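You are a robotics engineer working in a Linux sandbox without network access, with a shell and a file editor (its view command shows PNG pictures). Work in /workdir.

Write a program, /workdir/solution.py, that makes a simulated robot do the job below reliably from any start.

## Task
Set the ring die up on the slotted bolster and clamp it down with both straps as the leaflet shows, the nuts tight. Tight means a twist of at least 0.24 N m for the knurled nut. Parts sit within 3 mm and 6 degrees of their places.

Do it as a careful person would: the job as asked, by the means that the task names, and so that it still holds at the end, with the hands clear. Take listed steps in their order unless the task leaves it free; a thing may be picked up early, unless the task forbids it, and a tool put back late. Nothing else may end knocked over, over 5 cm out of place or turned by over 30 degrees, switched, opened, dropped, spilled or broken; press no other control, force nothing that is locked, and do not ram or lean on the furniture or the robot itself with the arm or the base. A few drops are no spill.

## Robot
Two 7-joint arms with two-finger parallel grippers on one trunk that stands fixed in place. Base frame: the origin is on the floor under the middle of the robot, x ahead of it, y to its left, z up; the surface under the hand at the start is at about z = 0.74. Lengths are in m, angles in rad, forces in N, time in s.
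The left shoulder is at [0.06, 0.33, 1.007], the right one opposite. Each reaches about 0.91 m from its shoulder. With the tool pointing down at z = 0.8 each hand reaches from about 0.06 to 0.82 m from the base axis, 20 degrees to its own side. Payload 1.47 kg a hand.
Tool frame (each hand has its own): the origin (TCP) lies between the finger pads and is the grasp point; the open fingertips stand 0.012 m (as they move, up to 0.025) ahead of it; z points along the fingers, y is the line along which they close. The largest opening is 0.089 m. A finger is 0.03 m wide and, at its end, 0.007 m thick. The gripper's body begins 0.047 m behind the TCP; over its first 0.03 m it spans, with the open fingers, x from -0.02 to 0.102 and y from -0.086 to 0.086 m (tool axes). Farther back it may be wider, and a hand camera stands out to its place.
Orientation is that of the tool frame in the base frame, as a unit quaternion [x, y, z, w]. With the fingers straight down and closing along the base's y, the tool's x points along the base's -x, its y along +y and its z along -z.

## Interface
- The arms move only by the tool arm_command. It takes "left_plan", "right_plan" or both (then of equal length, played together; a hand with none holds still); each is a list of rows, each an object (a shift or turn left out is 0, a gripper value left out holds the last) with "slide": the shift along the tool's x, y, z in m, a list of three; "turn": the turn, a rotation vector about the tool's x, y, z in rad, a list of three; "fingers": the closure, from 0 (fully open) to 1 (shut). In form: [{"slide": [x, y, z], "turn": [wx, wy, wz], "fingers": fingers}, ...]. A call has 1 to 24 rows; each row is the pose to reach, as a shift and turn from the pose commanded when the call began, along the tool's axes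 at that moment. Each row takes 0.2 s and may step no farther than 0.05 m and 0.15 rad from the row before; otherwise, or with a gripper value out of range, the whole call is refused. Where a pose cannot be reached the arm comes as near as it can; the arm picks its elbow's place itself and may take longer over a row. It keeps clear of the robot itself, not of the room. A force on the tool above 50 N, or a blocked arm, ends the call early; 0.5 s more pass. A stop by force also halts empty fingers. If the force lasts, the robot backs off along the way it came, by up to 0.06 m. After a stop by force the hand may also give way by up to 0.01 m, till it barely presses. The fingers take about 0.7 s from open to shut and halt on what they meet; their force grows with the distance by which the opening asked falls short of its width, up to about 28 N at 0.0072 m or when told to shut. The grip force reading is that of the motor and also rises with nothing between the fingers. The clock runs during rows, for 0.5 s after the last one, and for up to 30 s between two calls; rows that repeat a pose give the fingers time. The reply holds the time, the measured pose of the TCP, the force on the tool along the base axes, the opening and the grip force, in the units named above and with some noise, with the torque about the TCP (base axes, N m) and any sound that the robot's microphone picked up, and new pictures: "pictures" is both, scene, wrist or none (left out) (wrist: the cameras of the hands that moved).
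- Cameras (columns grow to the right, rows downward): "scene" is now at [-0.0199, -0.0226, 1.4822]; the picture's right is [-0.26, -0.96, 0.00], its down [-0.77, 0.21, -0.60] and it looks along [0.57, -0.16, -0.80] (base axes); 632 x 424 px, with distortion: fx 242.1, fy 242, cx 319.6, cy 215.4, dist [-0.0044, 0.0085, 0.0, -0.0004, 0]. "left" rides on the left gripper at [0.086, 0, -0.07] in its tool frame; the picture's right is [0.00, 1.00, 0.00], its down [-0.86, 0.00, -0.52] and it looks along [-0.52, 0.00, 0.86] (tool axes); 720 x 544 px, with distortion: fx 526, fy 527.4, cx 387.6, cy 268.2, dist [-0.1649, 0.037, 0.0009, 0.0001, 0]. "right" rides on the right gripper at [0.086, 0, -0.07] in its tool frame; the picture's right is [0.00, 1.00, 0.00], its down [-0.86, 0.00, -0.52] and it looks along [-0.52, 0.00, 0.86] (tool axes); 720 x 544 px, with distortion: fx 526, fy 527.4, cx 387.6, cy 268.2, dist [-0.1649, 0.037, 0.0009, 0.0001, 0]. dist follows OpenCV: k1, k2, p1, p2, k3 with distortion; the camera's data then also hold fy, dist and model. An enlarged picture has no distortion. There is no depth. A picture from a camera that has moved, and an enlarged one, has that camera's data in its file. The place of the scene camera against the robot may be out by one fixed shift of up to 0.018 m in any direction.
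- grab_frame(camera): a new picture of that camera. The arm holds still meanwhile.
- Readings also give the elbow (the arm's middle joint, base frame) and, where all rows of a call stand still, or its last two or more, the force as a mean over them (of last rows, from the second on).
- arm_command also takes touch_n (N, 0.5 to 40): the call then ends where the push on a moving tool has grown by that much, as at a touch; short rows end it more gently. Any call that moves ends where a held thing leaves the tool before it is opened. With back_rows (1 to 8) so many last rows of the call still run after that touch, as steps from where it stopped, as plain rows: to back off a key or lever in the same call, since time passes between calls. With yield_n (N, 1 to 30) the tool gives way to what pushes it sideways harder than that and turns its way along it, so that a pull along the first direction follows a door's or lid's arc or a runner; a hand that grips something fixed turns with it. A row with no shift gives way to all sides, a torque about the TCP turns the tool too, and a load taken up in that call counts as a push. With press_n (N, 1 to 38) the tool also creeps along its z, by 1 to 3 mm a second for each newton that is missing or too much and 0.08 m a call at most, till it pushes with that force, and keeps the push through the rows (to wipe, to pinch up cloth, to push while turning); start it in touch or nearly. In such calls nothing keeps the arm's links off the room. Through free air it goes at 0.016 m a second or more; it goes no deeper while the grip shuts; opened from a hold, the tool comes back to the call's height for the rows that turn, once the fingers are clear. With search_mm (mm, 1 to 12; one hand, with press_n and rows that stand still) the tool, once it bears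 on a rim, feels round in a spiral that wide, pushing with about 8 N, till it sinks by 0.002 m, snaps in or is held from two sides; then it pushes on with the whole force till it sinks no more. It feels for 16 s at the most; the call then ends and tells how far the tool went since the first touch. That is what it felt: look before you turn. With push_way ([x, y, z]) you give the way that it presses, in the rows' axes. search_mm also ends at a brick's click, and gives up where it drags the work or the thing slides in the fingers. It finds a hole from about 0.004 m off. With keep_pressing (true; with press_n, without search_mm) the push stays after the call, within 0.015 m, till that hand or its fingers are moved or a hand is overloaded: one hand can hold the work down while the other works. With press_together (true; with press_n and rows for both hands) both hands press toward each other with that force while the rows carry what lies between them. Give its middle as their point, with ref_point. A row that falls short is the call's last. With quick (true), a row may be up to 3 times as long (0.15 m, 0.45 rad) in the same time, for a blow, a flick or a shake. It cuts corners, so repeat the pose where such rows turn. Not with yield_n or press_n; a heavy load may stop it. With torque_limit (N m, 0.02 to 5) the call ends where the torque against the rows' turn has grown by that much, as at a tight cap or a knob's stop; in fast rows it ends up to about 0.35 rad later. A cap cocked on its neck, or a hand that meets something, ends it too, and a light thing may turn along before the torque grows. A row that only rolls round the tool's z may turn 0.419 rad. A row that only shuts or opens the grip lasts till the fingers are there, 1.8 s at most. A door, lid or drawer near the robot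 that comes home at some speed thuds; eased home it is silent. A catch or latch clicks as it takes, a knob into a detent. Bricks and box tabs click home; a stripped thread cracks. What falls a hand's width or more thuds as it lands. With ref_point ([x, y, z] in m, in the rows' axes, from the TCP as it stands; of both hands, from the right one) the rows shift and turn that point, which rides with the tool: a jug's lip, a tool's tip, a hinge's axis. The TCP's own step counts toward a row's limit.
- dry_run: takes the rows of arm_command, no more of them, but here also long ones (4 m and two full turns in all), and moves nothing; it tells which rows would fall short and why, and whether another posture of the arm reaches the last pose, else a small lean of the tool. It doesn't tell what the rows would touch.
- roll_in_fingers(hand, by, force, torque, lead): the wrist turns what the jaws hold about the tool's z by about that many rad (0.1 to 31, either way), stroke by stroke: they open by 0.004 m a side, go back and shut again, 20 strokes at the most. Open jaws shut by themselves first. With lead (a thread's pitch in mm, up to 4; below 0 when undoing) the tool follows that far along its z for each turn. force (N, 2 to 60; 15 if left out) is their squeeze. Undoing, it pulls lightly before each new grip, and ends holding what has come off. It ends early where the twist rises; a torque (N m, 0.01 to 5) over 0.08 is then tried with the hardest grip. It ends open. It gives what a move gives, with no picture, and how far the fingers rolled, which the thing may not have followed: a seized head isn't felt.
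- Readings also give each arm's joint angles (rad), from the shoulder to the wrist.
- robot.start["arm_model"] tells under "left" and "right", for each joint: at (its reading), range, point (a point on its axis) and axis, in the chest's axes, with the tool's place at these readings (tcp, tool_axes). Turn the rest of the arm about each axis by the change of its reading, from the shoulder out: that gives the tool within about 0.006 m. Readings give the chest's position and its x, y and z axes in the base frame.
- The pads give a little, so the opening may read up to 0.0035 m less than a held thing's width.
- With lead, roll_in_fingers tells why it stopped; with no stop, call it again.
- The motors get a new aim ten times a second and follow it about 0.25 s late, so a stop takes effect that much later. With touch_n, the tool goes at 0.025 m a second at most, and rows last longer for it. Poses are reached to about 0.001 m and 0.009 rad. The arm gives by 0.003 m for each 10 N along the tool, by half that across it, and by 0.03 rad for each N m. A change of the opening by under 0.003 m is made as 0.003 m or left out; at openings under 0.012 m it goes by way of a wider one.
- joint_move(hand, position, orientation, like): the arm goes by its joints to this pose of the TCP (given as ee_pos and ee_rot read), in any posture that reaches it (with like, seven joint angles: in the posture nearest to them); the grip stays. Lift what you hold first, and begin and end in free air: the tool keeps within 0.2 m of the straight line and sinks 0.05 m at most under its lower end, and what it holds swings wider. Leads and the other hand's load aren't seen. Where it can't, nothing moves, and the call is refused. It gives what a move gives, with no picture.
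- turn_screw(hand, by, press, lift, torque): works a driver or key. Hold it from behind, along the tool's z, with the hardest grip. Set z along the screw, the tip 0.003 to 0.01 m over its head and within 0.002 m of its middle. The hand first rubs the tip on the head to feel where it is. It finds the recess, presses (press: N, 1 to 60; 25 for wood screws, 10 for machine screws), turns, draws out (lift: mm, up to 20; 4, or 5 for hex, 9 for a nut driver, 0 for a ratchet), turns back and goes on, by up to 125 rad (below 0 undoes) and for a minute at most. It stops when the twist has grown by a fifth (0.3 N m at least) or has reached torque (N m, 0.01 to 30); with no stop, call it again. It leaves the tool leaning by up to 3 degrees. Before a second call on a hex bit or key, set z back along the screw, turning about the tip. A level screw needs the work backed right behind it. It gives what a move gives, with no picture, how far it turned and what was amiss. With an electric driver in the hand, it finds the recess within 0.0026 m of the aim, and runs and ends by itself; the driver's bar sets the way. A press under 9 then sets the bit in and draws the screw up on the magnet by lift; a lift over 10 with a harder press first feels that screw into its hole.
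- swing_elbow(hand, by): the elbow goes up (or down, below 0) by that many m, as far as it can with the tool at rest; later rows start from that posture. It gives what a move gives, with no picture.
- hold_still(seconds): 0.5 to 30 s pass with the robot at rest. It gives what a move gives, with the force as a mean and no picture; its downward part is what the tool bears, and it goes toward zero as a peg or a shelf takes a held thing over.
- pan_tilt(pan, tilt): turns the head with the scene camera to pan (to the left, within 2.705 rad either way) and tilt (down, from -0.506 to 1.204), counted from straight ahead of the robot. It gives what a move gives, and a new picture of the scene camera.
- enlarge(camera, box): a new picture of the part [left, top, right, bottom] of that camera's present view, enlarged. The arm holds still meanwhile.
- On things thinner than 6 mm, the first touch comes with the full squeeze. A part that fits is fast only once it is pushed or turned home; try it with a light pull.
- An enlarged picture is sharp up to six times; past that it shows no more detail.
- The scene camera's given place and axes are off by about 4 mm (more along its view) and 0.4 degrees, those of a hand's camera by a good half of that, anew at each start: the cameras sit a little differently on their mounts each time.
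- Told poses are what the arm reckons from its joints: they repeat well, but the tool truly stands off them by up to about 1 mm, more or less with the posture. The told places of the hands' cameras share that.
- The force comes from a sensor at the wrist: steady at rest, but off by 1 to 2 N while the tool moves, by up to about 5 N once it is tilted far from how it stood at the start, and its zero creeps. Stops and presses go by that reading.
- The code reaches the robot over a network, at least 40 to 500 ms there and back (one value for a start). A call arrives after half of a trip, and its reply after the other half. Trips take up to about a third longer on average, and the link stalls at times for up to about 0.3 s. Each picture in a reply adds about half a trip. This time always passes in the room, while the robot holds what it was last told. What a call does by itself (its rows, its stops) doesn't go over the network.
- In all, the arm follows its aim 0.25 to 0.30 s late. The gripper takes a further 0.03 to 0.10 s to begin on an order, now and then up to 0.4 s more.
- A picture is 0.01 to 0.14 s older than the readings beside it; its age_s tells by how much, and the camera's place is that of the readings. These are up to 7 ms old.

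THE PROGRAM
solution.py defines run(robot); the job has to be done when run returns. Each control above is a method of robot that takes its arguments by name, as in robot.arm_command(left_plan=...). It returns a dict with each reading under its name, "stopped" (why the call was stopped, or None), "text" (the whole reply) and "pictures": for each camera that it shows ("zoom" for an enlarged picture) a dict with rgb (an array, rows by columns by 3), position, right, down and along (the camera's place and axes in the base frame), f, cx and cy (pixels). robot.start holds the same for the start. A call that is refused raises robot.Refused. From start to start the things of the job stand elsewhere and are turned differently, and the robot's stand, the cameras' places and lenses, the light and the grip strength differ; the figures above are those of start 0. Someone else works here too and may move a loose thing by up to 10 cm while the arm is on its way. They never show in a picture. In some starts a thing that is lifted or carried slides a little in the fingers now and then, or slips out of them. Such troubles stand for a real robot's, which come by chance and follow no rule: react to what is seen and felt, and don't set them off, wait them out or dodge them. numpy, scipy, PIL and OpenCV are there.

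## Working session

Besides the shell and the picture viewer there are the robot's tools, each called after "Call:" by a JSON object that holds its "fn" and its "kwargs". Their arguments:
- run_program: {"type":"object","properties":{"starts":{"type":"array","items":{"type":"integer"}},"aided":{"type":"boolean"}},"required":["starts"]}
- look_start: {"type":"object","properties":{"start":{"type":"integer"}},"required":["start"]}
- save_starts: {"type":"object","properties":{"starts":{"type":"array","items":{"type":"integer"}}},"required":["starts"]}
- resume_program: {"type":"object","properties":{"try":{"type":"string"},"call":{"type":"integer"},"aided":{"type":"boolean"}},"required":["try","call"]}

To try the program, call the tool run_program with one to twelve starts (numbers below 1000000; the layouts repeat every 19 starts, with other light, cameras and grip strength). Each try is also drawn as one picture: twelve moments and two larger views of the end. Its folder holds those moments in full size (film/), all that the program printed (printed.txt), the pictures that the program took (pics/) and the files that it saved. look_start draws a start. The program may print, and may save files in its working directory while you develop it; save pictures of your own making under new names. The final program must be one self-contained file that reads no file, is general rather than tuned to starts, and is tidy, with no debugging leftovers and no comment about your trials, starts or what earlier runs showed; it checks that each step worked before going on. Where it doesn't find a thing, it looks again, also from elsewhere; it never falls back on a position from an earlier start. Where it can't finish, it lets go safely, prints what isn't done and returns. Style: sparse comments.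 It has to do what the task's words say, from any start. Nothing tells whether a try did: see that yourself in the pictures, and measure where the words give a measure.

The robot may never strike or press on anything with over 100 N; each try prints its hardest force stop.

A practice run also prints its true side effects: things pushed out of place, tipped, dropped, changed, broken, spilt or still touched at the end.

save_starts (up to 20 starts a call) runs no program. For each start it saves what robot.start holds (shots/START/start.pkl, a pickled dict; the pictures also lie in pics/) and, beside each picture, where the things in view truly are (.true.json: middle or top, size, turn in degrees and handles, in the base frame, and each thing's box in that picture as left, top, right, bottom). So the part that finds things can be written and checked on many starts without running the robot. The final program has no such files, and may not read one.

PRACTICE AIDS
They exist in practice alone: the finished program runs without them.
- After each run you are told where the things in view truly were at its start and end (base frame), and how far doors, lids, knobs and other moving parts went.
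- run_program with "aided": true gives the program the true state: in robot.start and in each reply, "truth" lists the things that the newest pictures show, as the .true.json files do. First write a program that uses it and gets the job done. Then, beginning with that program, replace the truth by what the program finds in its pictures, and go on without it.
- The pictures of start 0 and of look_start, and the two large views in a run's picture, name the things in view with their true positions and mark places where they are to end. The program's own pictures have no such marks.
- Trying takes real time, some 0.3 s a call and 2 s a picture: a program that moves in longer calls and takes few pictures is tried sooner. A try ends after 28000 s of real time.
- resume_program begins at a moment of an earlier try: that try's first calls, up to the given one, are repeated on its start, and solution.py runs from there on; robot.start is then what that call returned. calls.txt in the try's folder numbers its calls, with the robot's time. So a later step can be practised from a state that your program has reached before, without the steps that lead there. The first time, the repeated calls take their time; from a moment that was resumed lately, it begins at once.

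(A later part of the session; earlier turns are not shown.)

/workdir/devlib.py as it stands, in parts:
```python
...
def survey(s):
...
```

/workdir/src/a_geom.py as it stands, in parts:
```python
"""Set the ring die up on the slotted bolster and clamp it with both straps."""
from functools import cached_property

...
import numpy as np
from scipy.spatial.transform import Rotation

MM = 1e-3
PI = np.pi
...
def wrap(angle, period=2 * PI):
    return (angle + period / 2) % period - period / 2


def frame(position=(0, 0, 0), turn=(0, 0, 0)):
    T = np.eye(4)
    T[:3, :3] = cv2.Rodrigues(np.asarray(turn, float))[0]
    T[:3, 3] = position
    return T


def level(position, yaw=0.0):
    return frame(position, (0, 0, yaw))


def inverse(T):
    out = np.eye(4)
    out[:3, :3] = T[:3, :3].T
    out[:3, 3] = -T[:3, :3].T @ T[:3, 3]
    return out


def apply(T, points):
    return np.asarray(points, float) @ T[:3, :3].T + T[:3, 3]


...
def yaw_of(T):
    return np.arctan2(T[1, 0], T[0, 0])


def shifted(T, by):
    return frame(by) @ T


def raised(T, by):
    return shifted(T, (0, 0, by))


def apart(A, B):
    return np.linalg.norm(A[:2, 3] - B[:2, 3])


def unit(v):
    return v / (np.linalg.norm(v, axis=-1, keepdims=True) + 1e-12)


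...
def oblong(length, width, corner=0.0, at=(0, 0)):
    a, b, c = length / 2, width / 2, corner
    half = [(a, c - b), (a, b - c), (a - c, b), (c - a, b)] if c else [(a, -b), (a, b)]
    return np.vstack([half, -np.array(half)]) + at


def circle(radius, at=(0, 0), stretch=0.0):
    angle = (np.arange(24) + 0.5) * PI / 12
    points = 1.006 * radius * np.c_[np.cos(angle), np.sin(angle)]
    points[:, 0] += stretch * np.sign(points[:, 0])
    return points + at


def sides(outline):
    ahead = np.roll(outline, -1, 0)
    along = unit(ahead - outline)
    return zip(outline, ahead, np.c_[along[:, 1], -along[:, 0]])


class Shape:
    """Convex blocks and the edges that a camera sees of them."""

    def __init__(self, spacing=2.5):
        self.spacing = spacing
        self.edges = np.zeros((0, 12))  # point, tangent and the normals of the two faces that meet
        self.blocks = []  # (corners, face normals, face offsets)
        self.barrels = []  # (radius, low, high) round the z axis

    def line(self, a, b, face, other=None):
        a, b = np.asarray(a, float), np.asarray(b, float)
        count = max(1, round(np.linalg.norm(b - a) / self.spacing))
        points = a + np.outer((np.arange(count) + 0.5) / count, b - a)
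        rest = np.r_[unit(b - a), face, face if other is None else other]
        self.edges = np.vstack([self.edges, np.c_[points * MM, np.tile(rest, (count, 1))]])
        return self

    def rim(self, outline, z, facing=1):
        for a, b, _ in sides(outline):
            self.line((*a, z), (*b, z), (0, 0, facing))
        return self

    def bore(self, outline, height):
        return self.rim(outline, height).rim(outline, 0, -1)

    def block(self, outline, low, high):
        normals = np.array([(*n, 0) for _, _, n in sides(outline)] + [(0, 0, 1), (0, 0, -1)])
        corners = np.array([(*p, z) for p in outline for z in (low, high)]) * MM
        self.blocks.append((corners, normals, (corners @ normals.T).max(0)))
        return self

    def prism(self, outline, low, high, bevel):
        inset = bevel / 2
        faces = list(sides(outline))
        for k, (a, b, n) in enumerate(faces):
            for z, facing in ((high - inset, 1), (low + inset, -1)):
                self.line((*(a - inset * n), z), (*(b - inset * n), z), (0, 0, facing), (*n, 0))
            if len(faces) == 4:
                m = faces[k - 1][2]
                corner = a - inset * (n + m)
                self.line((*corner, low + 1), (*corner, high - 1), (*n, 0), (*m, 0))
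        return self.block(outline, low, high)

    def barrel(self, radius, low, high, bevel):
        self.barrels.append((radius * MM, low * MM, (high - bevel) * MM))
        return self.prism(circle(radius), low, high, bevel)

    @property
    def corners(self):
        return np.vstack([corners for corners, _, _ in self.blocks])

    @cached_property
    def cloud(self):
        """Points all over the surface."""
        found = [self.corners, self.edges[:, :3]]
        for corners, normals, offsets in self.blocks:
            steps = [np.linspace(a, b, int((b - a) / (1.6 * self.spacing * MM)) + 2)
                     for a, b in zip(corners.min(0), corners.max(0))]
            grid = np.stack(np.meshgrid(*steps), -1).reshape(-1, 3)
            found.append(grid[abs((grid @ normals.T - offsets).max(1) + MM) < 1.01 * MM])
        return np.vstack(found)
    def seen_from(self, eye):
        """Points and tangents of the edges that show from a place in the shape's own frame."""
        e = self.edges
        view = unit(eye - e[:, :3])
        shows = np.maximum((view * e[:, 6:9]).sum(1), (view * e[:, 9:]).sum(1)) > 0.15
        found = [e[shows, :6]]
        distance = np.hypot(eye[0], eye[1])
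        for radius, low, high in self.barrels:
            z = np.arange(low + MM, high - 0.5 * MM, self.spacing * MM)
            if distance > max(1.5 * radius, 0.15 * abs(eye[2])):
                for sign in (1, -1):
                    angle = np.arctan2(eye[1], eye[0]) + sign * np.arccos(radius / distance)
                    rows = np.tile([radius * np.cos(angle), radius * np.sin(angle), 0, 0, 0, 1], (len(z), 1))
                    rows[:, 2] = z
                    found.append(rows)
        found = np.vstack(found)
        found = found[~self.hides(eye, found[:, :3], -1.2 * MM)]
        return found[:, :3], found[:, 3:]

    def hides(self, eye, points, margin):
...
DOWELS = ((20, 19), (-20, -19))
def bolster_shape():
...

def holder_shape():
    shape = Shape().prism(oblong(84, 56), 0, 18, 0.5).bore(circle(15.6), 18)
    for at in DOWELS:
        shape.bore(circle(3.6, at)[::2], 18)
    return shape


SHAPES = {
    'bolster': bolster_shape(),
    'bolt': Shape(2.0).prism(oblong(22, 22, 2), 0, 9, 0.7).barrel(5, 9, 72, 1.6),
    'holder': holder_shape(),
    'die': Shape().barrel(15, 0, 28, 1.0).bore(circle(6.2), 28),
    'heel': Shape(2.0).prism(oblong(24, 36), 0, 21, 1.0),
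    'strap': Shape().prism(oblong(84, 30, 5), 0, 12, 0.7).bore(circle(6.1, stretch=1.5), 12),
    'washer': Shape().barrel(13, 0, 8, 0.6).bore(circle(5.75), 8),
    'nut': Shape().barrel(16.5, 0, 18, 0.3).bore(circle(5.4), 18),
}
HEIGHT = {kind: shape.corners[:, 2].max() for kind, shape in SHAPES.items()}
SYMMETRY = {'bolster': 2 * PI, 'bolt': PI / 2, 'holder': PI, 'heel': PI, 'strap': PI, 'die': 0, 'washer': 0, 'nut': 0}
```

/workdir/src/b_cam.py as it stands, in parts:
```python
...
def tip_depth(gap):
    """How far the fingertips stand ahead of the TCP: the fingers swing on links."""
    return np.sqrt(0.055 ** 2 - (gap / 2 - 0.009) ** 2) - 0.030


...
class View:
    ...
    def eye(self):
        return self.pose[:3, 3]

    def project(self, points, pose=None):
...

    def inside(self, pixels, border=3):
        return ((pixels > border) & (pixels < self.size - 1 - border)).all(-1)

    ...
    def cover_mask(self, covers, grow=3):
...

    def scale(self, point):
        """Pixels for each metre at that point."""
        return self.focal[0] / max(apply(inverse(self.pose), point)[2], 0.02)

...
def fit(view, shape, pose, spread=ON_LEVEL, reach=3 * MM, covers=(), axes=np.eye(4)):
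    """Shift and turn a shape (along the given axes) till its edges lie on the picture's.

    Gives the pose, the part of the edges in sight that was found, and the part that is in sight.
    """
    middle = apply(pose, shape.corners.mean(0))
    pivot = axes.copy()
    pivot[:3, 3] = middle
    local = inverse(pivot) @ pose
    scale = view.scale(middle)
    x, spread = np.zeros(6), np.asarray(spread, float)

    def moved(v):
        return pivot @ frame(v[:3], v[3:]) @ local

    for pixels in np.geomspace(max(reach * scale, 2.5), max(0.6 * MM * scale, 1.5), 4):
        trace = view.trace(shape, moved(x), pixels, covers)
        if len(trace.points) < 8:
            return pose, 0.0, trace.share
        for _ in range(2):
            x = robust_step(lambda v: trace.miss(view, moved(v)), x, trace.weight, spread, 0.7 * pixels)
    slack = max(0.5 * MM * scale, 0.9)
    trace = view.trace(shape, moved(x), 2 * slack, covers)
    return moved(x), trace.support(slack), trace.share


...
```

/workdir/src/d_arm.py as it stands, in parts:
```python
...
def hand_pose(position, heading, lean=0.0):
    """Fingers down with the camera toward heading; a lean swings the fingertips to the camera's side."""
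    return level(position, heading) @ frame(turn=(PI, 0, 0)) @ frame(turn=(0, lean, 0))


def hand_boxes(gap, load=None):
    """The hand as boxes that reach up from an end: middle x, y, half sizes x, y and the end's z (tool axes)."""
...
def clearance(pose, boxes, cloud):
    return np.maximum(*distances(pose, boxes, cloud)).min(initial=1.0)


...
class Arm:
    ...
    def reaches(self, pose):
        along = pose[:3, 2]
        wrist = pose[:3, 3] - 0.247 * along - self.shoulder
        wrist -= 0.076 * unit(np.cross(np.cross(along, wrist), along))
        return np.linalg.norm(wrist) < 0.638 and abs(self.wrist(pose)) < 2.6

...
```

View /workdir/dbg/m0.png

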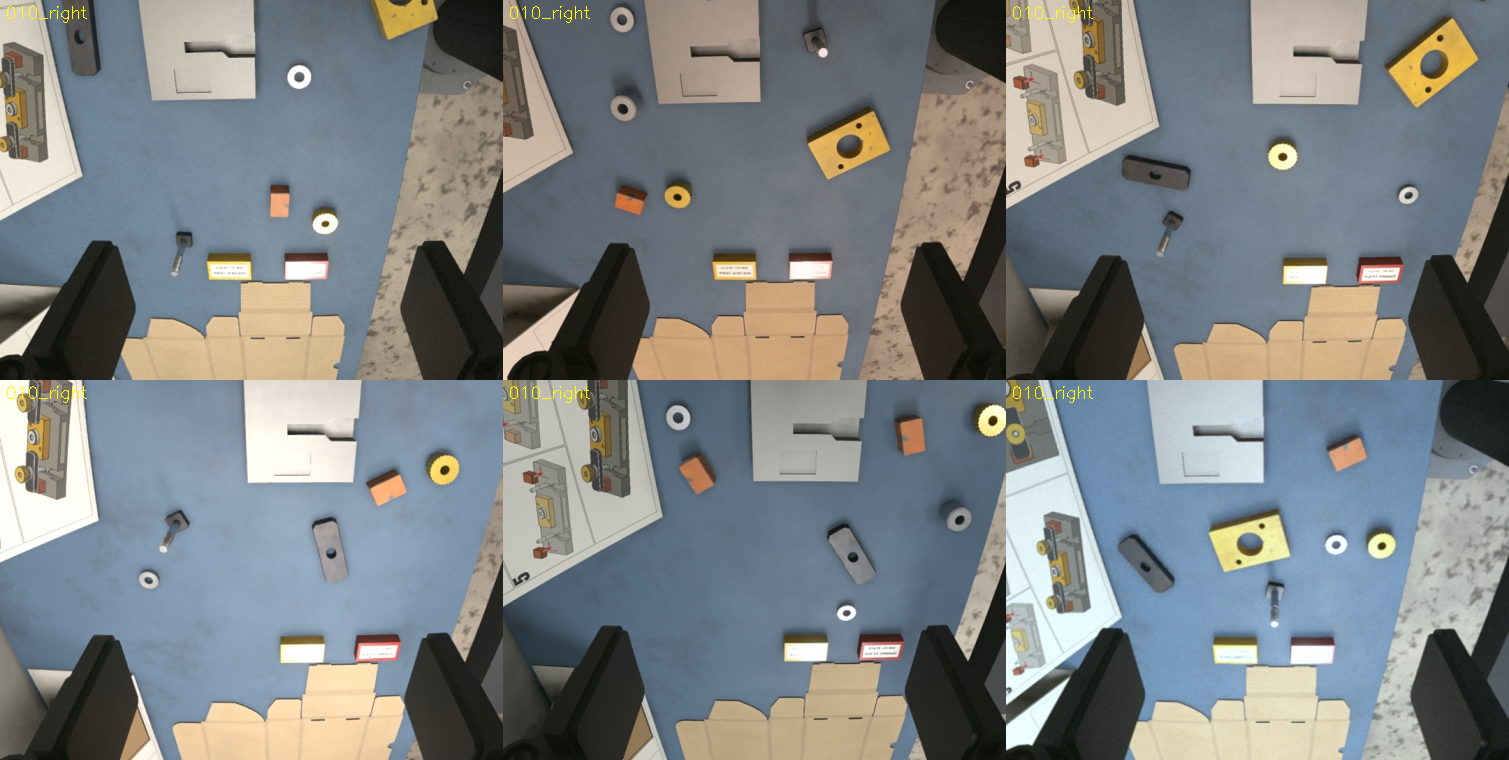

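```bash
cd /workdir && python3 - <<'EOF'
s=open('src/a_geom.py').read()
a=s.index("class Shape:"); b=s.index("    @property\n    def corners")
s=s[:a]+'''class Shape:
    """Convex blocks and the edges that a camera sees of them."""

    def __init__(self, spacing=2.5, rough=0.0):
        self.spacing, self.rough = spacing, rough * MM
        self.edges = np.zeros((0, 13))  # point, tangent, the normals of the two faces that meet, chamfer
        self.blocks = []  # (corners, face normals, face offsets)
        self.barrels = []  # (radius, low, high) round the z axis

    def line(self, a, b, face, other, bevel=0.0):
        a, b = np.asarray(a, float), np.asarray(b, float)
        count = max(1, round(np.linalg.norm(b - a) / self.spacing))
        points = a + np.outer((np.arange(count) + 0.5) / count, b - a)
        rest = np.r_[unit(b - a), face, other, bevel * MM]
        self.edges = np.vstack([self.edges, np.c_[points * MM, np.tile(rest, (count, 1))]])

    def rim(self, outline, z, bevel=0.0, facing=1, wall=0):
        """A level outline; its wall looks outward (1), inward (-1) or does not count."""
        for a, b, n in sides(outline):
            self.line((*a, z), (*b, z), (0, 0, facing), (*(wall * n), 0), bevel)
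        return self

    def bore(self, outline, height, bevel):
        return self.rim(outline, height, bevel, 1, -1).rim(outline, 0, bevel, -1, -1)

    def block(self, outline, low, high):
        normals = np.array([(*n, 0) for _, _, n in sides(outline)] + [(0, 0, 1), (0, 0, -1)])
        corners = np.array([(*p, z) for p in outline for z in (low, high)]) * MM
        self.blocks.append((corners, normals, (corners @ normals.T).max(0)))
        return self

    def prism(self, outline, low, high, bevel, foot=None):
        if len(outline) == 4:
            faces = list(sides(outline))
            for (corner, _, n), (_, _, m) in zip(faces, np.roll(faces, 1, 0)):
                self.line((*corner, low + 1), (*corner, high - 1), (*n, 0), (*m, 0), bevel)
        self.rim(outline, high, bevel, 1, 1).rim(outline, low, bevel if foot is None else foot, -1, 1)
        return self.block(outline, low, high)

    def barrel(self, radius, low, high, bevel, foot=None):
        self.barrels.append((radius * MM, low * MM, (high - bevel) * MM))
        return self.prism(circle(radius), low, high, bevel, foot)

'''+s[b:].replace("    @property\n    def corners","    @cached_property\n    def corners")
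a=s.index("        e = self.edges\n"); b=s.index("        distance = np.hypot(eye[0]")
s=s[:a]+'''        e = self.edges
        view = unit(eye - e[:, :3])
        first, second = (view * e[:, 6:9]).sum(1), (view * e[:, 9:12]).sum(1)
        # A chamfer shows by its middle where both faces show, else by its side on the outline.
        side = np.where(np.minimum(first, second) > 0.1, 0.5, (first + second > 0) == (first > second))[:, None]
        points = e[:, :3] - e[:, 12:] * (side * e[:, 6:9] + (1 - side) * e[:, 9:12])
        found = [np.c_[points, e[:, 3:6]][np.maximum(first, second) > 0.15]]
'''+s[b:]
a=s.index("def holder_shape"); b=s.index("HEIGHT = ")
s=s[:a]+'''def holder_shape():
    shape = Shape().prism(oblong(84, 56, 1.5), 0, 18, 0.4).bore(circle(15.4), 18, 0.35)
    for at in DOWELS:
        shape.bore(circle(3.5, at)[::2], 18, 0.3)
    return shape


SHAPES = {
    'bolster': bolster_shape(),
    'bolt': Shape(2.0).prism(oblong(22, 22, 2), 0, 9, 0.8).barrel(5, 9, 72, 1.1, 0),
    'holder': holder_shape(),
    'die': Shape().barrel(15, 0, 28, 1.2, 0.6).bore(circle(5.6), 28, 0.7),
    'heel': Shape(2.0).prism(oblong(24, 36), 0, 21, 0.8),
    'strap': Shape().prism(oblong(84, 30, 5), 0, 12, 0.7).bore(circle(5.5, stretch=1.5), 12, 0.7),
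    'washer': Shape().barrel(13, 0, 8, 0.5).bore(circle(5.4), 8, 0.4),
    'nut': Shape(rough=0.5).barrel(16.5, 0, 18, 0.2).bore(circle(5.2), 18, 0.25),
}
'''+s[b:]
s=s.replace("found = found[~self.hides(eye, found[:, :3], -1.2 * MM)]","found = found[~self.hides(eye, found[:, :3], -1.3 * MM)]")
open('src/a_geom.py','w').write(s)

s=open('src/b_cam.py').read()
s=s.replace("max(0.6 * MM * scale, 1.5), 4)","max((0.6 * MM + shape.rough) * scale, 1.5), 4)")
s=s.replace("slack = max(0.5 * MM * scale, 0.9)","slack = max((0.5 * MM + shape.rough / 2) * scale, 0.9)")
s=s.replace('''    def inside(self, pixels, border=3):''','''    def spot(self, pixel, z):
        """The point at height z that lies behind a pixel."""
        ray = cv2.undistortPoints(((pixel - self.centre) / self.focal).reshape(1, 1, 2), np.eye(3), self.dist)
        ray = self.pose[:3, :3] @ np.append(ray, 1)
        return self.eye + ray * (z - self.eye[2]) / ray[2]

    def inside(self, pixels, border=3):''')
s=s.replace('''    def scale(self, point):''','''    def directions(self, zoom):
        """The picture's edges at that zoom as complex numbers, with their angles doubled."""
        small = cv2.resize(self.image, None, fx=zoom, fy=zoom, interpolation=cv2.INTER_AREA)
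        small = cv2.GaussianBlur(small, (0, 0), 0.6)
        slope = (cv2.Sobel(small, cv2.CV_32F, 1, 0) + 1j * cv2.Sobel(small, cv2.CV_32F, 0, 1)) / 8
        field = (slope ** 2).sum(2)
        field /= abs(field) + 0.035 ** 2
        hidden = cv2.resize(self.cover_mask([self.fingers]).astype(np.uint8), field.shape[::-1]) > 0
        return np.where(hidden, 0, field).astype(np.complex64)

    def scale(self, point):''')
open('src/b_cam.py','w').write(s)
EOF
cat > src/c_bench.py <<'EOF'


# ---------------------------------------------------------------- what stands on the bench

COUNT = {'bolster': 1, 'bolt': 2, 'holder': 1, 'die': 1, 'heel': 2, 'strap': 2, 'washer': 2, 'nut': 2}
WARM = ('holder', 'heel', 'nut')
LEAFLET_WIDTH, LEAFLET_LENGTH, LEAFLET_LEAN = 420, 327, 0.63
CELL = 3 * MM
GRID = np.stack(np.meshgrid(np.arange(0.12, 1.05, CELL), np.arange(-0.75, 0.55, CELL), indexing='ij'), -1)
TILE = 40


class Thing:
    def __init__(self, kind, pose):
        self.kind, self.shape, self.pose = kind, SHAPES[kind], pose
        self.seated = False
        self.score = 0.0

    @property
    def body(self):
        return self.shape, self.pose

    @property
    def middle(self):
        return apply(self.pose, (0, 0, HEIGHT[self.kind] / 2))

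    @property
    def upright(self):
        return self.pose[2, 2] > 0.95


class Colours:
    """A view's pixels sorted into the blue bench top, grey steel, and warm brass and paint."""

    def __init__(self, view, blue):
        image = cv2.GaussianBlur(view.image, (0, 0), 1.0)
        chroma = image[..., 2] - image[..., 0]
        fingers = view.cover_mask([view.fingers], 6)
        if blue is None:
            blue = np.percentile(chroma[~fingers], 80)
        like = abs(chroma - blue) < 0.12
        self.blue = np.median(chroma[like]) if like.mean() > 0.1 else blue
        self.warmth = self.blue - chroma
        self.green = image[..., 1] - (image[..., 0] + image[..., 2]) / 2
        self.light = image.mean(2)
        self.bare = (self.warmth < 0.17) & ~fingers
        self.warm = (self.warmth > 0.62) & ~fingers
        self.grey = ~self.bare & ~self.warm & ~fingers

    def suit(self, kind, mask):
        if kind not in WARM:
            return self.grey[mask].mean() > 0.4 and self.warm[mask].mean() < 0.4
        warm = mask & self.warm
        glare = self.light[mask] > 5.35
        return (self.warm[mask] | glare).mean() > 0.55 and warm.sum() > 0.05 * mask.sum() and \
            (np.median(self.green[warm]) < 0.11) == (kind == 'heel')


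def candidates(view, kind, rest, z, wanted):
    """Poses near the wanted pixels at which the outline of a thing, resting so on level z, lies on edges."""
    shape = SHAPES[kind]
    corners = apply(rest, shape.corners)
    middle = corners.mean(0)
    size = max(np.linalg.norm(np.ptp(corners[:, :2], axis=0)), 0.055)
    zoom = min(1.0, 65 / size / view.scale(view.spot(view.centre, z)))
    pad = 4 * TILE
    windows = sliding_window_view(np.pad(view.directions(zoom), pad), (TILE, TILE))[..., ::2, ::2]
    period = SYMMETRY[kind] if rest[2, 2] > 0.9 else 2 * PI
    yaws = np.arange(0, max(period, 0.01) - 0.001, PI / 30)
    step = TILE / zoom
    for u, v in product(np.arange(0, view.size[0], step), np.arange(0, view.size[1], step)):
        if wanted[max(int(v - step / 4), 0):int(v + 1.25 * step), max(int(u - step / 4), 0):int(u + 1.25 * step)].mean() < 0.03:
            continue
        centre = np.array([u, v]) + step / 2
        place = view.spot(centre, z + middle[2])
        found = []
        for yaw in yaws:
            pose = level(place, yaw) @ shifted(rest, -middle)
            points, tangents = shape.seen_from(apply(inverse(pose), view.eye))
            keep = slice(None, None, len(points) // 90 + 1)
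            pixels, ahead = view.project(apply(pose, [points[keep], points[keep] + MM * tangents[keep]]))
            across = -(unit(ahead - pixels) @ (1, 1j)) ** 2
            at = np.clip(np.round((pixels + 0.5) * zoom - 0.5).astype(int) + pad - TILE // 2,
                         0, np.array(windows.shape[1::-1]) - 1)
            score = np.tensordot(across.conj().astype(np.complex64), windows[at[:, 1], at[:, 0]], 1).real / len(at)
            found.append((score.max(), np.unravel_index(score.argmax(), score.shape), pose))
        score, (row, column), pose = max(found, key=lambda match: match[0])
        if score > 0.27:
            moved = view.spot(centre + (2 * np.array([column, row]) - TILE // 2) / zoom, place[2])
            yield score, shifted(pose, moved - place)


class Bench:
    def __init__(self):
        self.z = 0.74
        self.things = []
        self.boards = []  # the leaflet, as a shape and its pose
        self.blue = None
        self.ground = np.zeros(GRID.shape[:2], np.int8)  # 1 bare, -1 taken, 0 not seen

    def all(self, kind):
        return [thing for thing in self.things if thing.kind == kind]

    @property
    def bolster(self):
        return self.all('bolster')[0]

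    def missing(self):
        return [kind for kind, count in COUNT.items() if len(self.all(kind)) < count]

    def bodies(self, without=None):
        return [thing.body for thing in self.things if thing is not without] + self.boards

    def cloud(self, without=None):
        return np.vstack([np.zeros((0, 3))] + [apply(pose, shape.cloud) for shape, pose in self.bodies(without)])

    def cells(self, height=0.0):
        return np.dstack([GRID, np.full(self.ground.shape, self.z + height)])

    def clutter(self):
        """Whatever else is not bare bench top, taken to be as high as a small carton."""
        return self.cells(0.02)[cv2.erode((self.ground < 0).astype(np.uint8), np.ones((2, 2))) > 0]

    def judge(self, view, colours, kind, pose, hidden):
        """Fit a thing to the picture and score it by its edges, colour and surroundings."""
        reach = 8 * MM if kind == 'bolster' else 3 * MM
        pose, support, share = fit(view, SHAPES[kind], pose, reach=reach, covers=self.bodies())
        thing = Thing(kind, pose)
        if support < 0.33 or share < 0.6:
            return thing
        scale = view.scale(thing.middle)
        inner, near, far = (view.cover_mask([thing.body], round(grow * scale)) for grow in (0, 3 * MM, 7 * MM))
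        around = far & ~near & ~hidden
        inner &= ~hidden
        if inner.any() and around.any() and colours.suit(kind, inner):
            thing.score = support * np.sqrt(share) * min(1, colours.bare[around].mean() / 0.7)
        return thing

    def detect(self, view, colours, kinds, rests=None):
        hidden = view.cover_mask([view.fingers] + self.bodies(), 4)
        nearby = cv2.dilate(colours.bare.astype(np.uint8), np.ones((31, 31))) > 0
        found = []
        for kind in kinds:
            wanted = (colours.warm if kind in WARM else colours.grey) & ~hidden & nearby
            for rest in rests[kind] if rests else [np.eye(4)]:
                tried = []
                for score, pose in sorted(candidates(view, kind, rest, self.z, wanted), key=lambda c: -c[0]):
                    if len(tried) < 8 and all(apart(pose, other) > 0.008 for other in tried):
                        tried.append(pose)
                        found.append(self.judge(view, colours, kind, pose, hidden))
                        found[-1].raw = score  #dev
        return [thing for thing in found if thing.score > 0.33]

    def adopt(self, found):
        for thing in sorted(found, key=lambda thing: -thing.score):
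            outline = apply(thing.pose, thing.shape.cloud)
            free = all(depth(other.body, outline) < 3 * MM for other in self.things)
            if thing.kind in self.missing() and free:
                self.things.append(thing)

    def chart(self, view, colours):
        pixels = view.project(self.cells())
        seen = view.inside(pixels) & (apply(inverse(view.pose), self.cells())[..., 2] > 0.05)
        grow = round(2.5 * MM * view.scale(view.spot(view.centre, self.z)))
        hidden = view.cover_mask([view.fingers] + self.bodies(), grow + 2)
        u, v = np.round(pixels[seen]).astype(int).T
        self.ground[seen] = np.where(colours.bare[v, u], 1, np.where(hidden[v, u], self.ground[seen].clip(0), -1))


def depth(body, points):
    """How deep the points reach into a body."""
    shape, pose = body
    points = apply(inverse(pose), points)
    return max((offsets - points @ normals.T).min(1).max() for _, normals, offsets in shape.blocks)
EOF
sed -i 's/^from functools import cached_property$/from functools import cached_property\nfrom itertools import product/; s/^from scipy.spatial.transform import Rotation$/from numpy.lib.stride_tricks import sliding_window_view\nfrom scipy.spatial.transform import Rotation/' src/a_geom.py
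cat > /tmp/t_det.py <<'EOF'
import sys; sys.path.insert(0,'/workdir')
from devlib import *
import time
for s in map(int,sys.argv[1:]):
    views,parts,truth=survey(s); views=views[:4]
    t0=time.time()
    b=Bench(); cols=[Colours(v,None) for v in views]
    b.adopt([t for v,c in zip(views,cols) for t in b.detect(v,c,['bolster'])])
    t1=time.time()
    found=[t for v,c in zip(views,cols) for t in b.detect(v,c,b.missing())]
    b.adopt(found)
    def err(t): return min([apart(t.pose,p) for k,p in parts if k==t.kind])
    def yerr(t):
        p=min([p for k,p in parts if k==t.kind],key=lambda p:apart(t.pose,p))
        return abs(np.degrees(wrap(yaw_of(p)-yaw_of(t.pose),SYMMETRY[t.kind]))) if SYMMETRY[t.kind] else 0
    print(s,'t %.1f %.1f'%(t1-t0,time.time()-t1),'missing',b.missing(),'maxerr %.1f %.1f'%(max(err(t) for t in b.things)*1e3,max(yerr(t) for t in b.things)),
      'low',[(t.kind,round(t.score,2),round(float(t.raw),2)) for t in sorted(b.things,key=lambda t:t.score)[:2]],
      'false',[(t.kind,round(float(t.score),2),min(parts,key=lambda kp:apart(kp[1],t.pose))[0],round(min(apart(p,t.pose) for k,p in parts)*1e3)) for t in sorted(found,key=lambda t:-t.score) if err(t)>0.01][:4],flush=True)
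EOF
(python3 /tmp/t_det.py 0 1 2 3 > /tmp/o1.txt 2>&1 &  python3 /tmp/t_det.py 4 5 6 7 > /tmp/o2.txt 2>&1; wait); sed 's/np.float64//g' /tmp/o1.txt /tmp/o2.txt
```

```text
0 t 16.8 64.5 missing [] maxerr 9.5 1.3 low [('bolster', (0.43), 0.41), ('heel', (0.74), 0.74)] false [('heel', 0.58, 'nut', 167), ('washer', 0.56, 'bolt', 2), ('washer', 0.53, 'die', 23), ('heel', 0.52, 'nut', 170)]
1 t 7.0 39.9 missing [] maxerr 4.8 0.9 low [('die', (0.64), 0.73), ('bolt', (0.71), 0.72)] false [('washer', 0.55, 'bolt', 4), ('washer', 0.52, 'die', 17), ('holder', 0.49, 'holder', 12), ('nut', 0.44, 'nut', 192)]
2 t 8.2 54.5 missing [] maxerr 5.0 1.5 low [('bolt', (0.75), 0.58), ('nut', (0.76), 0.92)] false [('washer', 0.6, 'bolt', 3), ('heel', 0.53, 'nut', 77), ('bolt', 0.5, 'bolt', 12), ('washer', 0.48, 'die', 14)]
3 t 12.1 62.9 missing [] maxerr 6.7 1.5 low [('bolster', (0.33), 0.43), ('heel', (0.65), 0.64)] false [('nut', 0.7, 'nut', 10), ('heel', 0.54, 'strap', 157), ('washer', 0.5, 'die', 15), ('washer', 0.49, 'bolt', 6)]
4 t 16.8 73.5 missing [] maxerr 9.8 2.1 low [('bolster', (0.43), 0.46), ('strap', (0.7), 0.8)] false [('washer', 0.53, 'bolt', 1), ('washer', 0.49, 'die', 17), ('washer', 0.49, 'bolt', 2), ('heel', 0.47, 'bolt', 112)]
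5 t 11.8 34.4 missing [] maxerr 3.1 4.2 low [('strap', (0.68), 0.82), ('bolster', (0.69), 0.44)] false [('heel', 0.5, 'bolt', 89), ('washer', 0.48, 'bolt', 3), ('washer', 0.47, 'bolt', 3), ('washer', 0.45, 'die', 12)]
6 t 8.8 59.7 missing [] maxerr 7.6 1.9 low [('bolster', (0.38), 0.54), ('heel', (0.74), 0.76)] false [('heel', 0.55, 'washer', 106), ('washer', 0.55, 'bolt', 2), ('washer', 0.5, 'bolt', 3), ('washer', 0.5, 'bolt', 2)]
7 t 15.0 45.0 missing [] maxerr 9.2 1.5 low [('bolster', (0.38), 0.5), ('die', (0.67), 0.87)] false [('washer', 0.51, 'bolt', 2), ('washer', 0.5, 'bolt', 3), ('washer', 0.49, 'die', 12), ('washer', 0.48, 'die', 23)]
```

```bash
cd /workdir && wc -l src/*.py && cat > /tmp/t_prof.py <<'EOF'
import sys; sys.path.insert(0,'/workdir')
from devlib import *
import cProfile,pstats
views,parts,truth=survey(1); views=views[:4]
b=Bench(); cols=[Colours(v,None) for v in views]
b.things.append(Thing('bolster',[p for k,p in parts if k=='bolster'][0]))
pr=cProfile.Profile(); pr.enable()
b.detect(views[1],cols[1],b.missing())
pr.disable(); pstats.Stats(pr).sort_stats('cumtime').print_stats(12)
EOF
python3 /tmp/t_prof.py 2>&1 | grep -v '^$' | cut -c1-140 | head -24
```

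```text
  217 src/a_geom.py
  206 src/b_cam.py
  174 src/c_bench.py
  133 src/d_arm.py
  182 src/e_job.py
  912 total
         1029347 function calls in 2.726 seconds
   Ordered by: cumulative time
   List reduced from 222 to 12 due to restriction <12>
   ncalls  tottime  percall  cumtime  percall filename:lineno(function)
        1    0.001    0.001    2.726    2.726 sol:562(detect)
        7    0.000    0.000    2.200    0.314 {built-in method builtins.sorted}
      118    0.472    0.004    2.200    0.019 sol:482(candidates)
     4720    0.262    0.000    0.858    0.000 sol:145(seen_from)
       50    0.009    0.000    0.521    0.010 sol:547(judge)
       50    0.003    0.000    0.460    0.009 sol:373(fit)
     5220    0.265    0.000    0.420    0.000 sol:167(hides)
     6973    0.210    0.000    0.335    0.000 sol:257(project)
    44598    0.312    0.000    0.312    0.000 {method 'reduce' of 'numpy.ufunc' objects}
      250    0.052    0.000    0.306    0.001 sol:316(trace)
        7    0.052    0.007    0.152    0.022 sol:302(directions)
```

```bash
cd /workdir && python3 - <<'EOF'
s=open('src/c_bench.py').read()
s=s.replace("""            score = np.tensordot(across.conj().astype(np.complex64), windows[at[:, 1], at[:, 0]], 1).real / len(at)
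""","""            score = (across.conj().astype(np.complex64)[:, None, None] * windows[at[:, 1], at[:, 0]]).real.mean(0)
""")
s=s.replace("""        pose, support, share = fit(view, SHAPES[kind], pose, reach=reach, covers=self.bodies())
        thing = Thing(kind, pose)
""","""        seen, support, share = fit(view, SHAPES[kind], pose, (0.05, 0.05, 1.5 * MM, 0, 0, 0.5), reach, self.bodies())
        thing = Thing(kind, seen)
""")
s=s.replace("""min(1, colours.bare[around].mean() / 0.7)
""","""min(1, colours.bare[around].mean() / 0.9) ** 2
        thing.pose = sighted(view, seen, kind, pose[2, 3])
""")
s=s.replace("""def depth(body, points):""","""    def find_leaflet(self):
        \"\"\"It leans back from a long straight foot, at which the bare top ends.\"\"\"
        backed = np.all([np.roll(self.ground < 0, -k, 0) for k in range(1, 20)], 0)
        foot = GRID[(self.ground > 0) & backed & (abs(GRID[..., 1] - self.bolster.pose[1, 3]) < 0.42)]
        best = np.zeros((0, 3)), None
        for point, yaw in product(foot[::6], -PI / 2 + np.arange(-0.4, 0.4, 0.015)):
            line = level((*point, self.z), yaw)
            local = apply(inverse(line), np.c_[foot, np.full(len(foot), self.z)])
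            local = local[(abs(local[:, 1]) < CELL) & (abs(local[:, 0]) < LEAFLET_WIDTH * MM)]
            if len(local) > len(best[0]):
                best = local, line
        local, line = best
        if len(local) * CELL > 0.1:
            low, high = np.percentile(local[:, 0], (1, 99))
            width = max(high - low, 2 * LEAFLET_WIDTH * MM - (high - low))
            board = Shape(8.0).block(oblong(width / MM, 2), 0, LEAFLET_LENGTH)
            self.boards = [(board, line @ frame(((low + high) / 2, 0, 0), (-LEAFLET_LEAN, 0, 0)))]


def sighted(view, pose, kind, z):
    \"\"\"The pose slid along the line of sight to the height z.\"\"\"
    ray = apply(pose, (0, 0, 0.7 * HEIGHT[kind] if kind != 'bolt' else 0.02)) - view.eye
    return shifted(pose, ray * (z - pose[2, 3]) / ray[2])


def depth(body, points):""")
s=s.replace("self.ground[seen].clip(0), -1))\n\n\n    def find","self.ground[seen].clip(0), -1))\n\n    def find")
open('src/c_bench.py','w').write(s)
EOF
cat > /tmp/t_det.py <<'EOF'
import sys; sys.path.insert(0,'/workdir')
from devlib import *
import time
cv2.setNumThreads(1)
for s in map(int,sys.argv[1:]):
    views,parts,truth=survey(s); views=views[:4]
    t0=time.time()
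    b=Bench(); cols=[Colours(v,None) for v in views]
    b.adopt([t for v,c in zip(views,cols) for t in b.detect(v,c,['bolster'])])
    for v,c in zip(views,cols): b.chart(v,c)
    b.find_leaflet()
    L=[t for t in truth if t['name']=='leaflet'][0]; LT=level((*L['centre'][:2],0.74),np.radians(L['yaw']))@frame((0,-0.0965,0))
    e=inverse(LT)@b.boards[0][1]
    t1=time.time()
    found=[t for v,c in zip(views,cols) for t in b.detect(v,c,b.missing())]
    b.adopt(found)
    def err(t): return min([apart(t.pose,p) for k,p in parts if k==t.kind])
    print(s,'t %.0f %.0f'%(t1-t0,time.time()-t1),'leaf %.0f %.0f %.1f w%.0f'%(e[0,3]*1e3,e[1,3]*1e3,np.degrees(yaw_of(e)),np.ptp(b.boards[0][0].corners[:,0])*1e3),b.missing(),'err %.1f'%(max(err(t) for t in b.things)*1e3),
      'low',*['%s %.2f/%.2f'%(t.kind,t.score,t.raw) for t in sorted(b.things,key=lambda t:t.score)[:2]],
      'false',*['%s %.2f @%s %.0f'%(t.kind,t.score,min(parts,key=lambda kp:apart(kp[1],t.pose))[0],min(apart(p,t.pose) for k,p in parts)*1e3) for t in sorted(found,key=lambda t:-t.score) if min(apart(p,t.pose) for k,p in parts)>0.03][:2],flush=True)
EOF
export OMP_NUM_THREADS=1 OPENBLAS_NUM_THREADS=1; (python3 /tmp/t_det.py 0 1 2 3 4 5 6 7 8 9 > /tmp/o1.txt 2>&1 &  python3 /tmp/t_det.py 10 11 12 13 14 15 16 17 18 > /tmp/o2.txt 2>&1; wait); cat /tmp/o1.txt /tmp/o2.txt
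```

```text
0 t 2 7 leaf -19 -0 0.3 w462 [] err 9.5 low bolster 0.39/0.41 holder 0.63/0.94 false
1 t 2 8 leaf 10 5 0.9 w534 [] err 4.8 low die 0.64/0.73 bolt 0.72/0.72 false
2 t 2 7 leaf 65 3 0.4 w549 [] err 5.3 low bolt 0.65/0.69 nut 0.76/0.89 false
3 t 2 8 leaf -43 -1 -0.4 w502 [] err 5.9 low bolster 0.43/0.49 heel 0.66/0.64 false
4 t 2 9 leaf 18 -1 0.1 w493 [] err 9.9 low bolster 0.39/0.46 bolt 0.72/0.67 false strap 0.37 @nut 311
5 t 2 7 leaf 41 -0 -0.1 w644 [] err 3.2 low bolt 0.46/0.65 bolt 0.66/0.72 false
6 t 2 8 leaf 41 2 0.7 w495 [] err 10.9 low bolster 0.38/0.54 heel 0.75/0.76 false heel 0.45 @washer 106
7 t 2 6 leaf 1 -2 -1.3 w427 [] err 9.1 low bolster 0.41/0.50 die 0.68/0.85 false
8 t 2 8 leaf -68 3 0.0 w549 [] err 10.4 low bolster 0.37/0.45 die 0.54/0.61 false die 0.38 @strap 30 bolt 0.33 @strap 36
9 t 2 7 leaf -38 -1 0.2 w654 [] err 7.6 low bolt 0.58/0.74 die 0.69/0.81 false
10 t 2 7 leaf -14 2 -0.3 w436 [] err 3.2 low die 0.58/0.66 bolt 0.71/0.70 false bolt 0.36 @nut 100
11 t 2 7 leaf -72 1 0.6 w651 [] err 2.6 low die 0.57/0.60 bolster 0.74/0.65 false heel 0.41 @heel 121
12 t 2 7 leaf 38 2 1.1 w495 [] err 3.3 low bolster 0.74/0.57 nut 0.75/0.89 false die 0.35 @strap 31
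13 t 2 7 leaf -57 1 -0.3 w525 [] err 2.8 low bolster 0.57/0.35 die 0.65/0.87 false
14 t 2 7 leaf -40 2 -0.6 w490 [] err 3.5 low bolt 0.72/0.79 bolt 0.73/0.67 false
15 t 2 6 leaf 91 2 0.1 w614 [] err 3.3 low die 0.66/0.85 nut 0.70/0.80 false
16 t 2 7 leaf -3 -1 -0.1 w425 [] err 3.2 low die 0.65/0.84 bolt 0.72/0.64 false
17 t 2 7 leaf -7 4 -0.7 w421 [] err 7.2 low die 0.73/0.87 bolster 0.74/0.60 false
18 t 2 6 leaf 111 2 -0.3 w651 ['bolt'] err 3.0 low die 0.60/0.61 nut 0.71/0.84 false
```

```bash
cd /workdir && export OMP_NUM_THREADS=1 OPENBLAS_NUM_THREADS=1; cat > /tmp/t_b.py <<'EOF'
import sys; sys.path.insert(0,'/workdir')
from devlib import *
np.set_printoptions(precision=1,suppress=True)
for s in map(int,sys.argv[1:]):
    views,parts,truth=survey(s); views=views[:4]
    B=[p for k,p in parts if k=='bolster'][0]
    b=Bench()
    for i,v in enumerate(views):
        c=Colours(v,None)
        hidden=v.cover_mask([v.fingers],4)
        for score,pose in sorted(candidates(v,'bolster',np.eye(4),0.74,c.grey),key=lambda c:-c[0])[:2]:
            seen,sup,share=fit(v,SHAPES['bolster'],pose,(0.05,0.05,1.5*MM,0,0,0.5),8*MM)
            print(s,i,'%.2f'%score,(pose-B)[:3,3]*1e3,'%.1f'%np.degrees(wrap(yaw_of(pose)-yaw_of(B))),'->',(seen-B)[:3,3]*1e3,'%.1f %.2f %.2f'%(np.degrees(wrap(yaw_of(seen)-yaw_of(B))),sup,share))
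EOF
python3 /tmp/t_b.py 0 4 8
```

```text
0 1 0.41 [-2.   9.2  0. ] 0.0 -> [-1.6  8.9 -1.4] 0.1 0.50 0.81
0 1 0.36 [ -3.6 -28.3   0. ] -180.0 -> [ -1.4 -28.3  -1.7] -179.8 0.34 1.00
0 2 0.27 [-173.2  274.2    0. ] 0.0 -> [-173.1  278.9   -2.6] -0.4 0.19 1.00
0 3 0.48 [-3.2 12.   0. ] 0.0 -> [ 1.2 10.8 -2.1] 0.1 0.42 1.00
0 3 0.32 [ -5.7 -57.4   0. ] -180.0 -> [  1.2 -55.1  -1.6] -179.9 0.43 0.81
4 0 0.29 [-323.7 -368.7    0. ] -42.0 -> [-321.3 -371.1    0.9] -42.8 0.25 0.84
4 0 0.29 [   4.7 -464.6    0. ] -42.0 -> [   3.5 -463.8    0.2] -42.6 0.05 1.00
4 1 0.42 [-2.  -9.9  0. ] 0.0 -> [ 1.1 -9.5 -1. ] -0.0 0.41 1.00
4 1 0.37 [ 4.2 29.8  0. ] 0.0 -> [ 1.  27.8 -0.2] 0.0 0.30 1.00
4 2 0.29 [373.9 459.1   0. ] 126.0 -> [373.9 458.7   0.1] 129.4 0.11 0.58
4 3 0.46 [ 5.6 -9.6  0. ] 0.0 -> [  0.2 -10.1   0.7] -0.1 0.49 0.80
4 3 0.34 [-0.1 28.3  0. ] -6.0 -> [ 0.3 26.4  0.4] -0.1 0.33 1.00
8 0 0.28 [-135.6 -575.     0. ] 162.0 -> [-140.1 -572.6   -0.2] 162.2 0.23 1.00
8 1 0.45 [-0.9  9.5  0. ] 0.0 -> [ 0.8 11.5  3.9] -0.1 0.48 0.80
8 1 0.37 [ -2.3 -28.1   0. ] -180.0 -> [  0.9 -25.7   3.5] 179.9 0.32 1.00
8 2 0.28 [368.5 456.2   0. ] 132.0 -> [374.9 449.7  -0. ] 125.0 0.41 0.38
8 2 0.28 [-80.2 513.4   0. ] 6.0 -> [-78.2 516.6   1.8] 2.0 0.18 1.00
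8 3 0.47 [-3.5 10.9  0. ] 0.0 -> [-1.6  9.2  4.1] -0.0 0.42 1.00
8 3 0.36 [ -1.3 -51.3   0. ] 0.0 -> [ -1.5 -49.8   3.7] 0.0 0.40 0.83
```

```bash
cd /workdir && python3 - <<'EOF'
s=open('src/c_bench.py').read()
s=s.replace("""        reach = 8 * MM if kind == 'bolster' else 3 * MM
        seen, support, share = fit(view, SHAPES[kind], pose, (0.05, 0.05, 1.5 * MM, 0, 0, 0.5), reach, self.bodies())
""","""        shifts, reach = ((-0.01, 0, 0.01), 6 * MM) if kind == 'bolster' else ((0,), 3 * MM)
        fits = [fit(view, SHAPES[kind], pose @ frame((x, 0, 0)), ON_BENCH, reach, self.bodies()) for x in shifts]
        seen, support, share = max(fits, key=lambda result: result[1])
""")
s=s.replace("TILE = 40\n","TILE = 40\nON_BENCH = (0.05, 0.05, 1.5 * MM, 0, 0, 0.5)\n")
a=s.index("        backed = np.all("); b=s.index("        foot = GRID[")
s=s[:a]+"""        backed = np.all([np.roll(self.ground, -k, 0) < (k > 3) for k in range(1, 16)], 0)
"""+s[b:]
a=s.index("            low, high = np.percentile(local"); b=s.index("def sighted")
s=s[:a]+"""            along = np.median(local[:, 0]) + np.arange(-100, 101) * 4 * MM
            bare = self.ground_at(apply(line, np.c_[along, np.full(201, 0.012), np.zeros(201)])) > 0
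            low = along[:100][bare[:100]].max(initial=along[0])
            high = along[100:][bare[100:]].min(initial=along[-1])
            low, high = max(low, high - LEAFLET_WIDTH * MM) if bare[100:].any() else low, \\
                min(high, low + LEAFLET_WIDTH * MM) if bare[:100].any() else high
            low, high = min(low, local[:, 0].min()), max(high, local[:, 0].max())
            board = Shape(8.0).block(oblong((high - low) / MM + 20, 2), 0, LEAFLET_LENGTH)
            self.boards = [(board, line @ frame(((low + high) / 2, 0, 0), (-LEAFLET_LEAN, 0, 0)))]


"""+s[b:]
s=s.replace("""    def clutter(self):""","""    def ground_at(self, points):
        index = np.round((points[..., :2] - GRID[0, 0]) / CELL).astype(int)
        return self.ground[tuple(np.moveaxis(np.clip(index, 0, np.array(self.ground.shape) - 1), -1, 0))]

    def clutter(self):""")
open('src/c_bench.py','w').write(s)
EOF
export OMP_NUM_THREADS=1 OPENBLAS_NUM_THREADS=1; (python3 /tmp/t_det.py 0 1 2 3 4 5 6 7 8 9 > /tmp/o1.txt 2>&1 &  python3 /tmp/t_det.py 10 11 12 13 14 15 16 17 18 > /tmp/o2.txt 2>&1; wait); cat /tmp/o1.txt /tmp/o2.txt
```

```text
0 t 2 7 leaf -7 0 0.3 w431 [] err 2.4 low holder 0.63/0.94 heel 0.76/0.74 false
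1 t 2 7 leaf -2 5 0.9 w424 [] err 4.8 low die 0.64/0.73 bolt 0.72/0.72 false
2 t 2 7 leaf 5 3 0.4 w436 [] err 5.3 low bolt 0.65/0.69 nut 0.76/0.89 false
3 t 3 7 leaf 1 -3 -0.4 w446 [] err 4.4 low heel 0.66/0.64 die 0.68/0.84 false
4 t 2 8 leaf 0 -1 0.1 w424 [] err 1.8 low bolt 0.72/0.67 die 0.72/0.89 false strap 0.37 @nut 311
5 t 2 6 leaf -1 -0 -0.1 w432 [] err 3.2 low bolt 0.46/0.65 bolt 0.66/0.72 false
6 t 3 7 leaf 11 1 0.7 w431 [] err 3.5 low heel 0.75/0.76 die 0.76/0.83 false heel 0.45 @washer 106
7 t 2 6 leaf 1 -2 -1.3 w456 [] err 2.5 low die 0.68/0.85 nut 0.68/0.87 false
8 t 2 7 leaf -8 3 0.0 w436 [] err 3.1 low die 0.54/0.61 bolt 0.68/0.75 false die 0.38 @strap 30 bolt 0.33 @strap 36
9 t 2 7 leaf 3 -2 0.2 w430 [] err 7.6 low bolt 0.58/0.74 die 0.69/0.81 false
10 t 2 7 leaf -26 2 -0.3 w510 ['strap'] err 3.2 low die 0.58/0.66 bolt 0.71/0.70 false
11 t 2 6 leaf 8 1 -0.3 w431 [] err 2.6 low die 0.57/0.60 bolster 0.74/0.65 false heel 0.41 @heel 121
12 t 2 6 leaf 7 1 1.1 w432 [] err 3.3 low bolster 0.74/0.57 nut 0.75/0.89 false die 0.35 @strap 31
13 t 3 7 leaf 1 1 -0.3 w459 [] err 2.8 low die 0.65/0.87 nut 0.67/0.85 false
14 t 2 6 leaf -10 2 -0.6 w436 [] err 3.5 low bolt 0.72/0.79 bolt 0.73/0.67 false
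15 t 2 6 leaf -10 3 0.1 w452 [] err 3.3 low die 0.66/0.85 nut 0.70/0.80 false
16 t 2 7 leaf -3 -2 -0.1 w444 [] err 3.2 low die 0.65/0.84 bolt 0.72/0.64 false
17 t 2 6 leaf -5 4 -0.7 w449 [] err 7.2 low die 0.73/0.87 bolster 0.74/0.60 false
18 t 2 6 leaf -5 4 -0.3 w450 [] err 3.1 low bolt 0.53/0.59 die 0.67/0.77 false
```

```bash
cd /workdir && export OMP_NUM_THREADS=1 OPENBLAS_NUM_THREADS=1; cat > /tmp/t_room.py <<'EOF'
import sys; sys.path.insert(0,'/workdir')
from devlib import *
class R: start=dict(stopped=None,**{h+k:v for h in('left','right') for k,v in(('_ee_pos',[0.4,0,1]),('_ee_rot',[0,1,0,0]),('_finger_gap',0.089))})
arms=[Arm(R,'right'),Arm(R,'left')]
for s in range(19):
    views,parts,truth=survey(s)
    b=Bench(); b.things=[Thing(k,p) for k,p in parts]
    L=[t for t in truth if t['name']=='leaflet'][0]
    b.boards=[(Shape(8.).block(oblong(440,2),0,327),level((*L['centre'][:2],0.74),np.radians(L['yaw']))@frame((0,-0.0965,0),(-0.63,0,0)))]
    out=[]
    for t in b.things:
        if t.kind=='bolster': continue
        cloud=b.cloud(t); w=WIDTH[t.kind]*MM; res=[]
        for arm in arms:
            best=-1
            for h in yaw_of(t.pose)+np.arange(0,2*PI-0.01,SYMMETRY[t.kind] or PI/12):
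                pose=hand_pose(t.pose[:3,3]+(0,0,TIPS[t.kind]*MM+tip_depth(w)),h)
                if arm.reaches(pose) and arm.reaches(raised(pose,0.07)):
                    best=max(best,max(min(sl,clearance(pose,hand_boxes(w+2*sl),cloud)) for sl in(6e-3,4e-3,2.5e-3)))
            res.append(best)
        if res[0]<0.0045: out.append('%s(%.2f,%.2f) R%s L%s'%(t.kind,*t.pose[:2,3],*['-' if r==-1 else '%.1f'%(r*1e3) for r in res]))
    print(s,*out)
EOF
python3 /tmp/t_room.py
```

```text
0 bolt(0.65,0.11) R- L6.0 heel(0.50,-0.27) R4.0 L- heel(0.50,-0.20) R1.2 L1.2
1
2 bolt(0.64,0.22) R- L6.0 strap(0.72,-0.05) R- L-
3
4
5 nut(0.67,0.05) R- L6.0
6 holder(0.40,-0.18) R3.1 L3.1 heel(0.73,0.10) R- L6.0
7
8
9 die(0.69,0.02) R- L6.0 heel(0.71,0.15) R- L6.0 nut(0.64,0.14) R- L6.0
10 bolt(0.66,0.18) R- L6.0 heel(0.59,-0.17) R3.1 L- strap(0.67,0.11) R- L0.8
11 nut(0.71,0.15) R- L6.0
12 washer(0.68,0.15) R- L6.0
13 heel(0.58,0.01) R-6.4 L-6.4
14 heel(0.71,0.06) R- L6.0 strap(0.56,0.19) R- L6.0
15
16
17
18 holder(0.55,0.09) R-2.4 L-2.4 strap(0.68,0.13) R- L6.0 bolt(0.81,-0.32) R- L-
```

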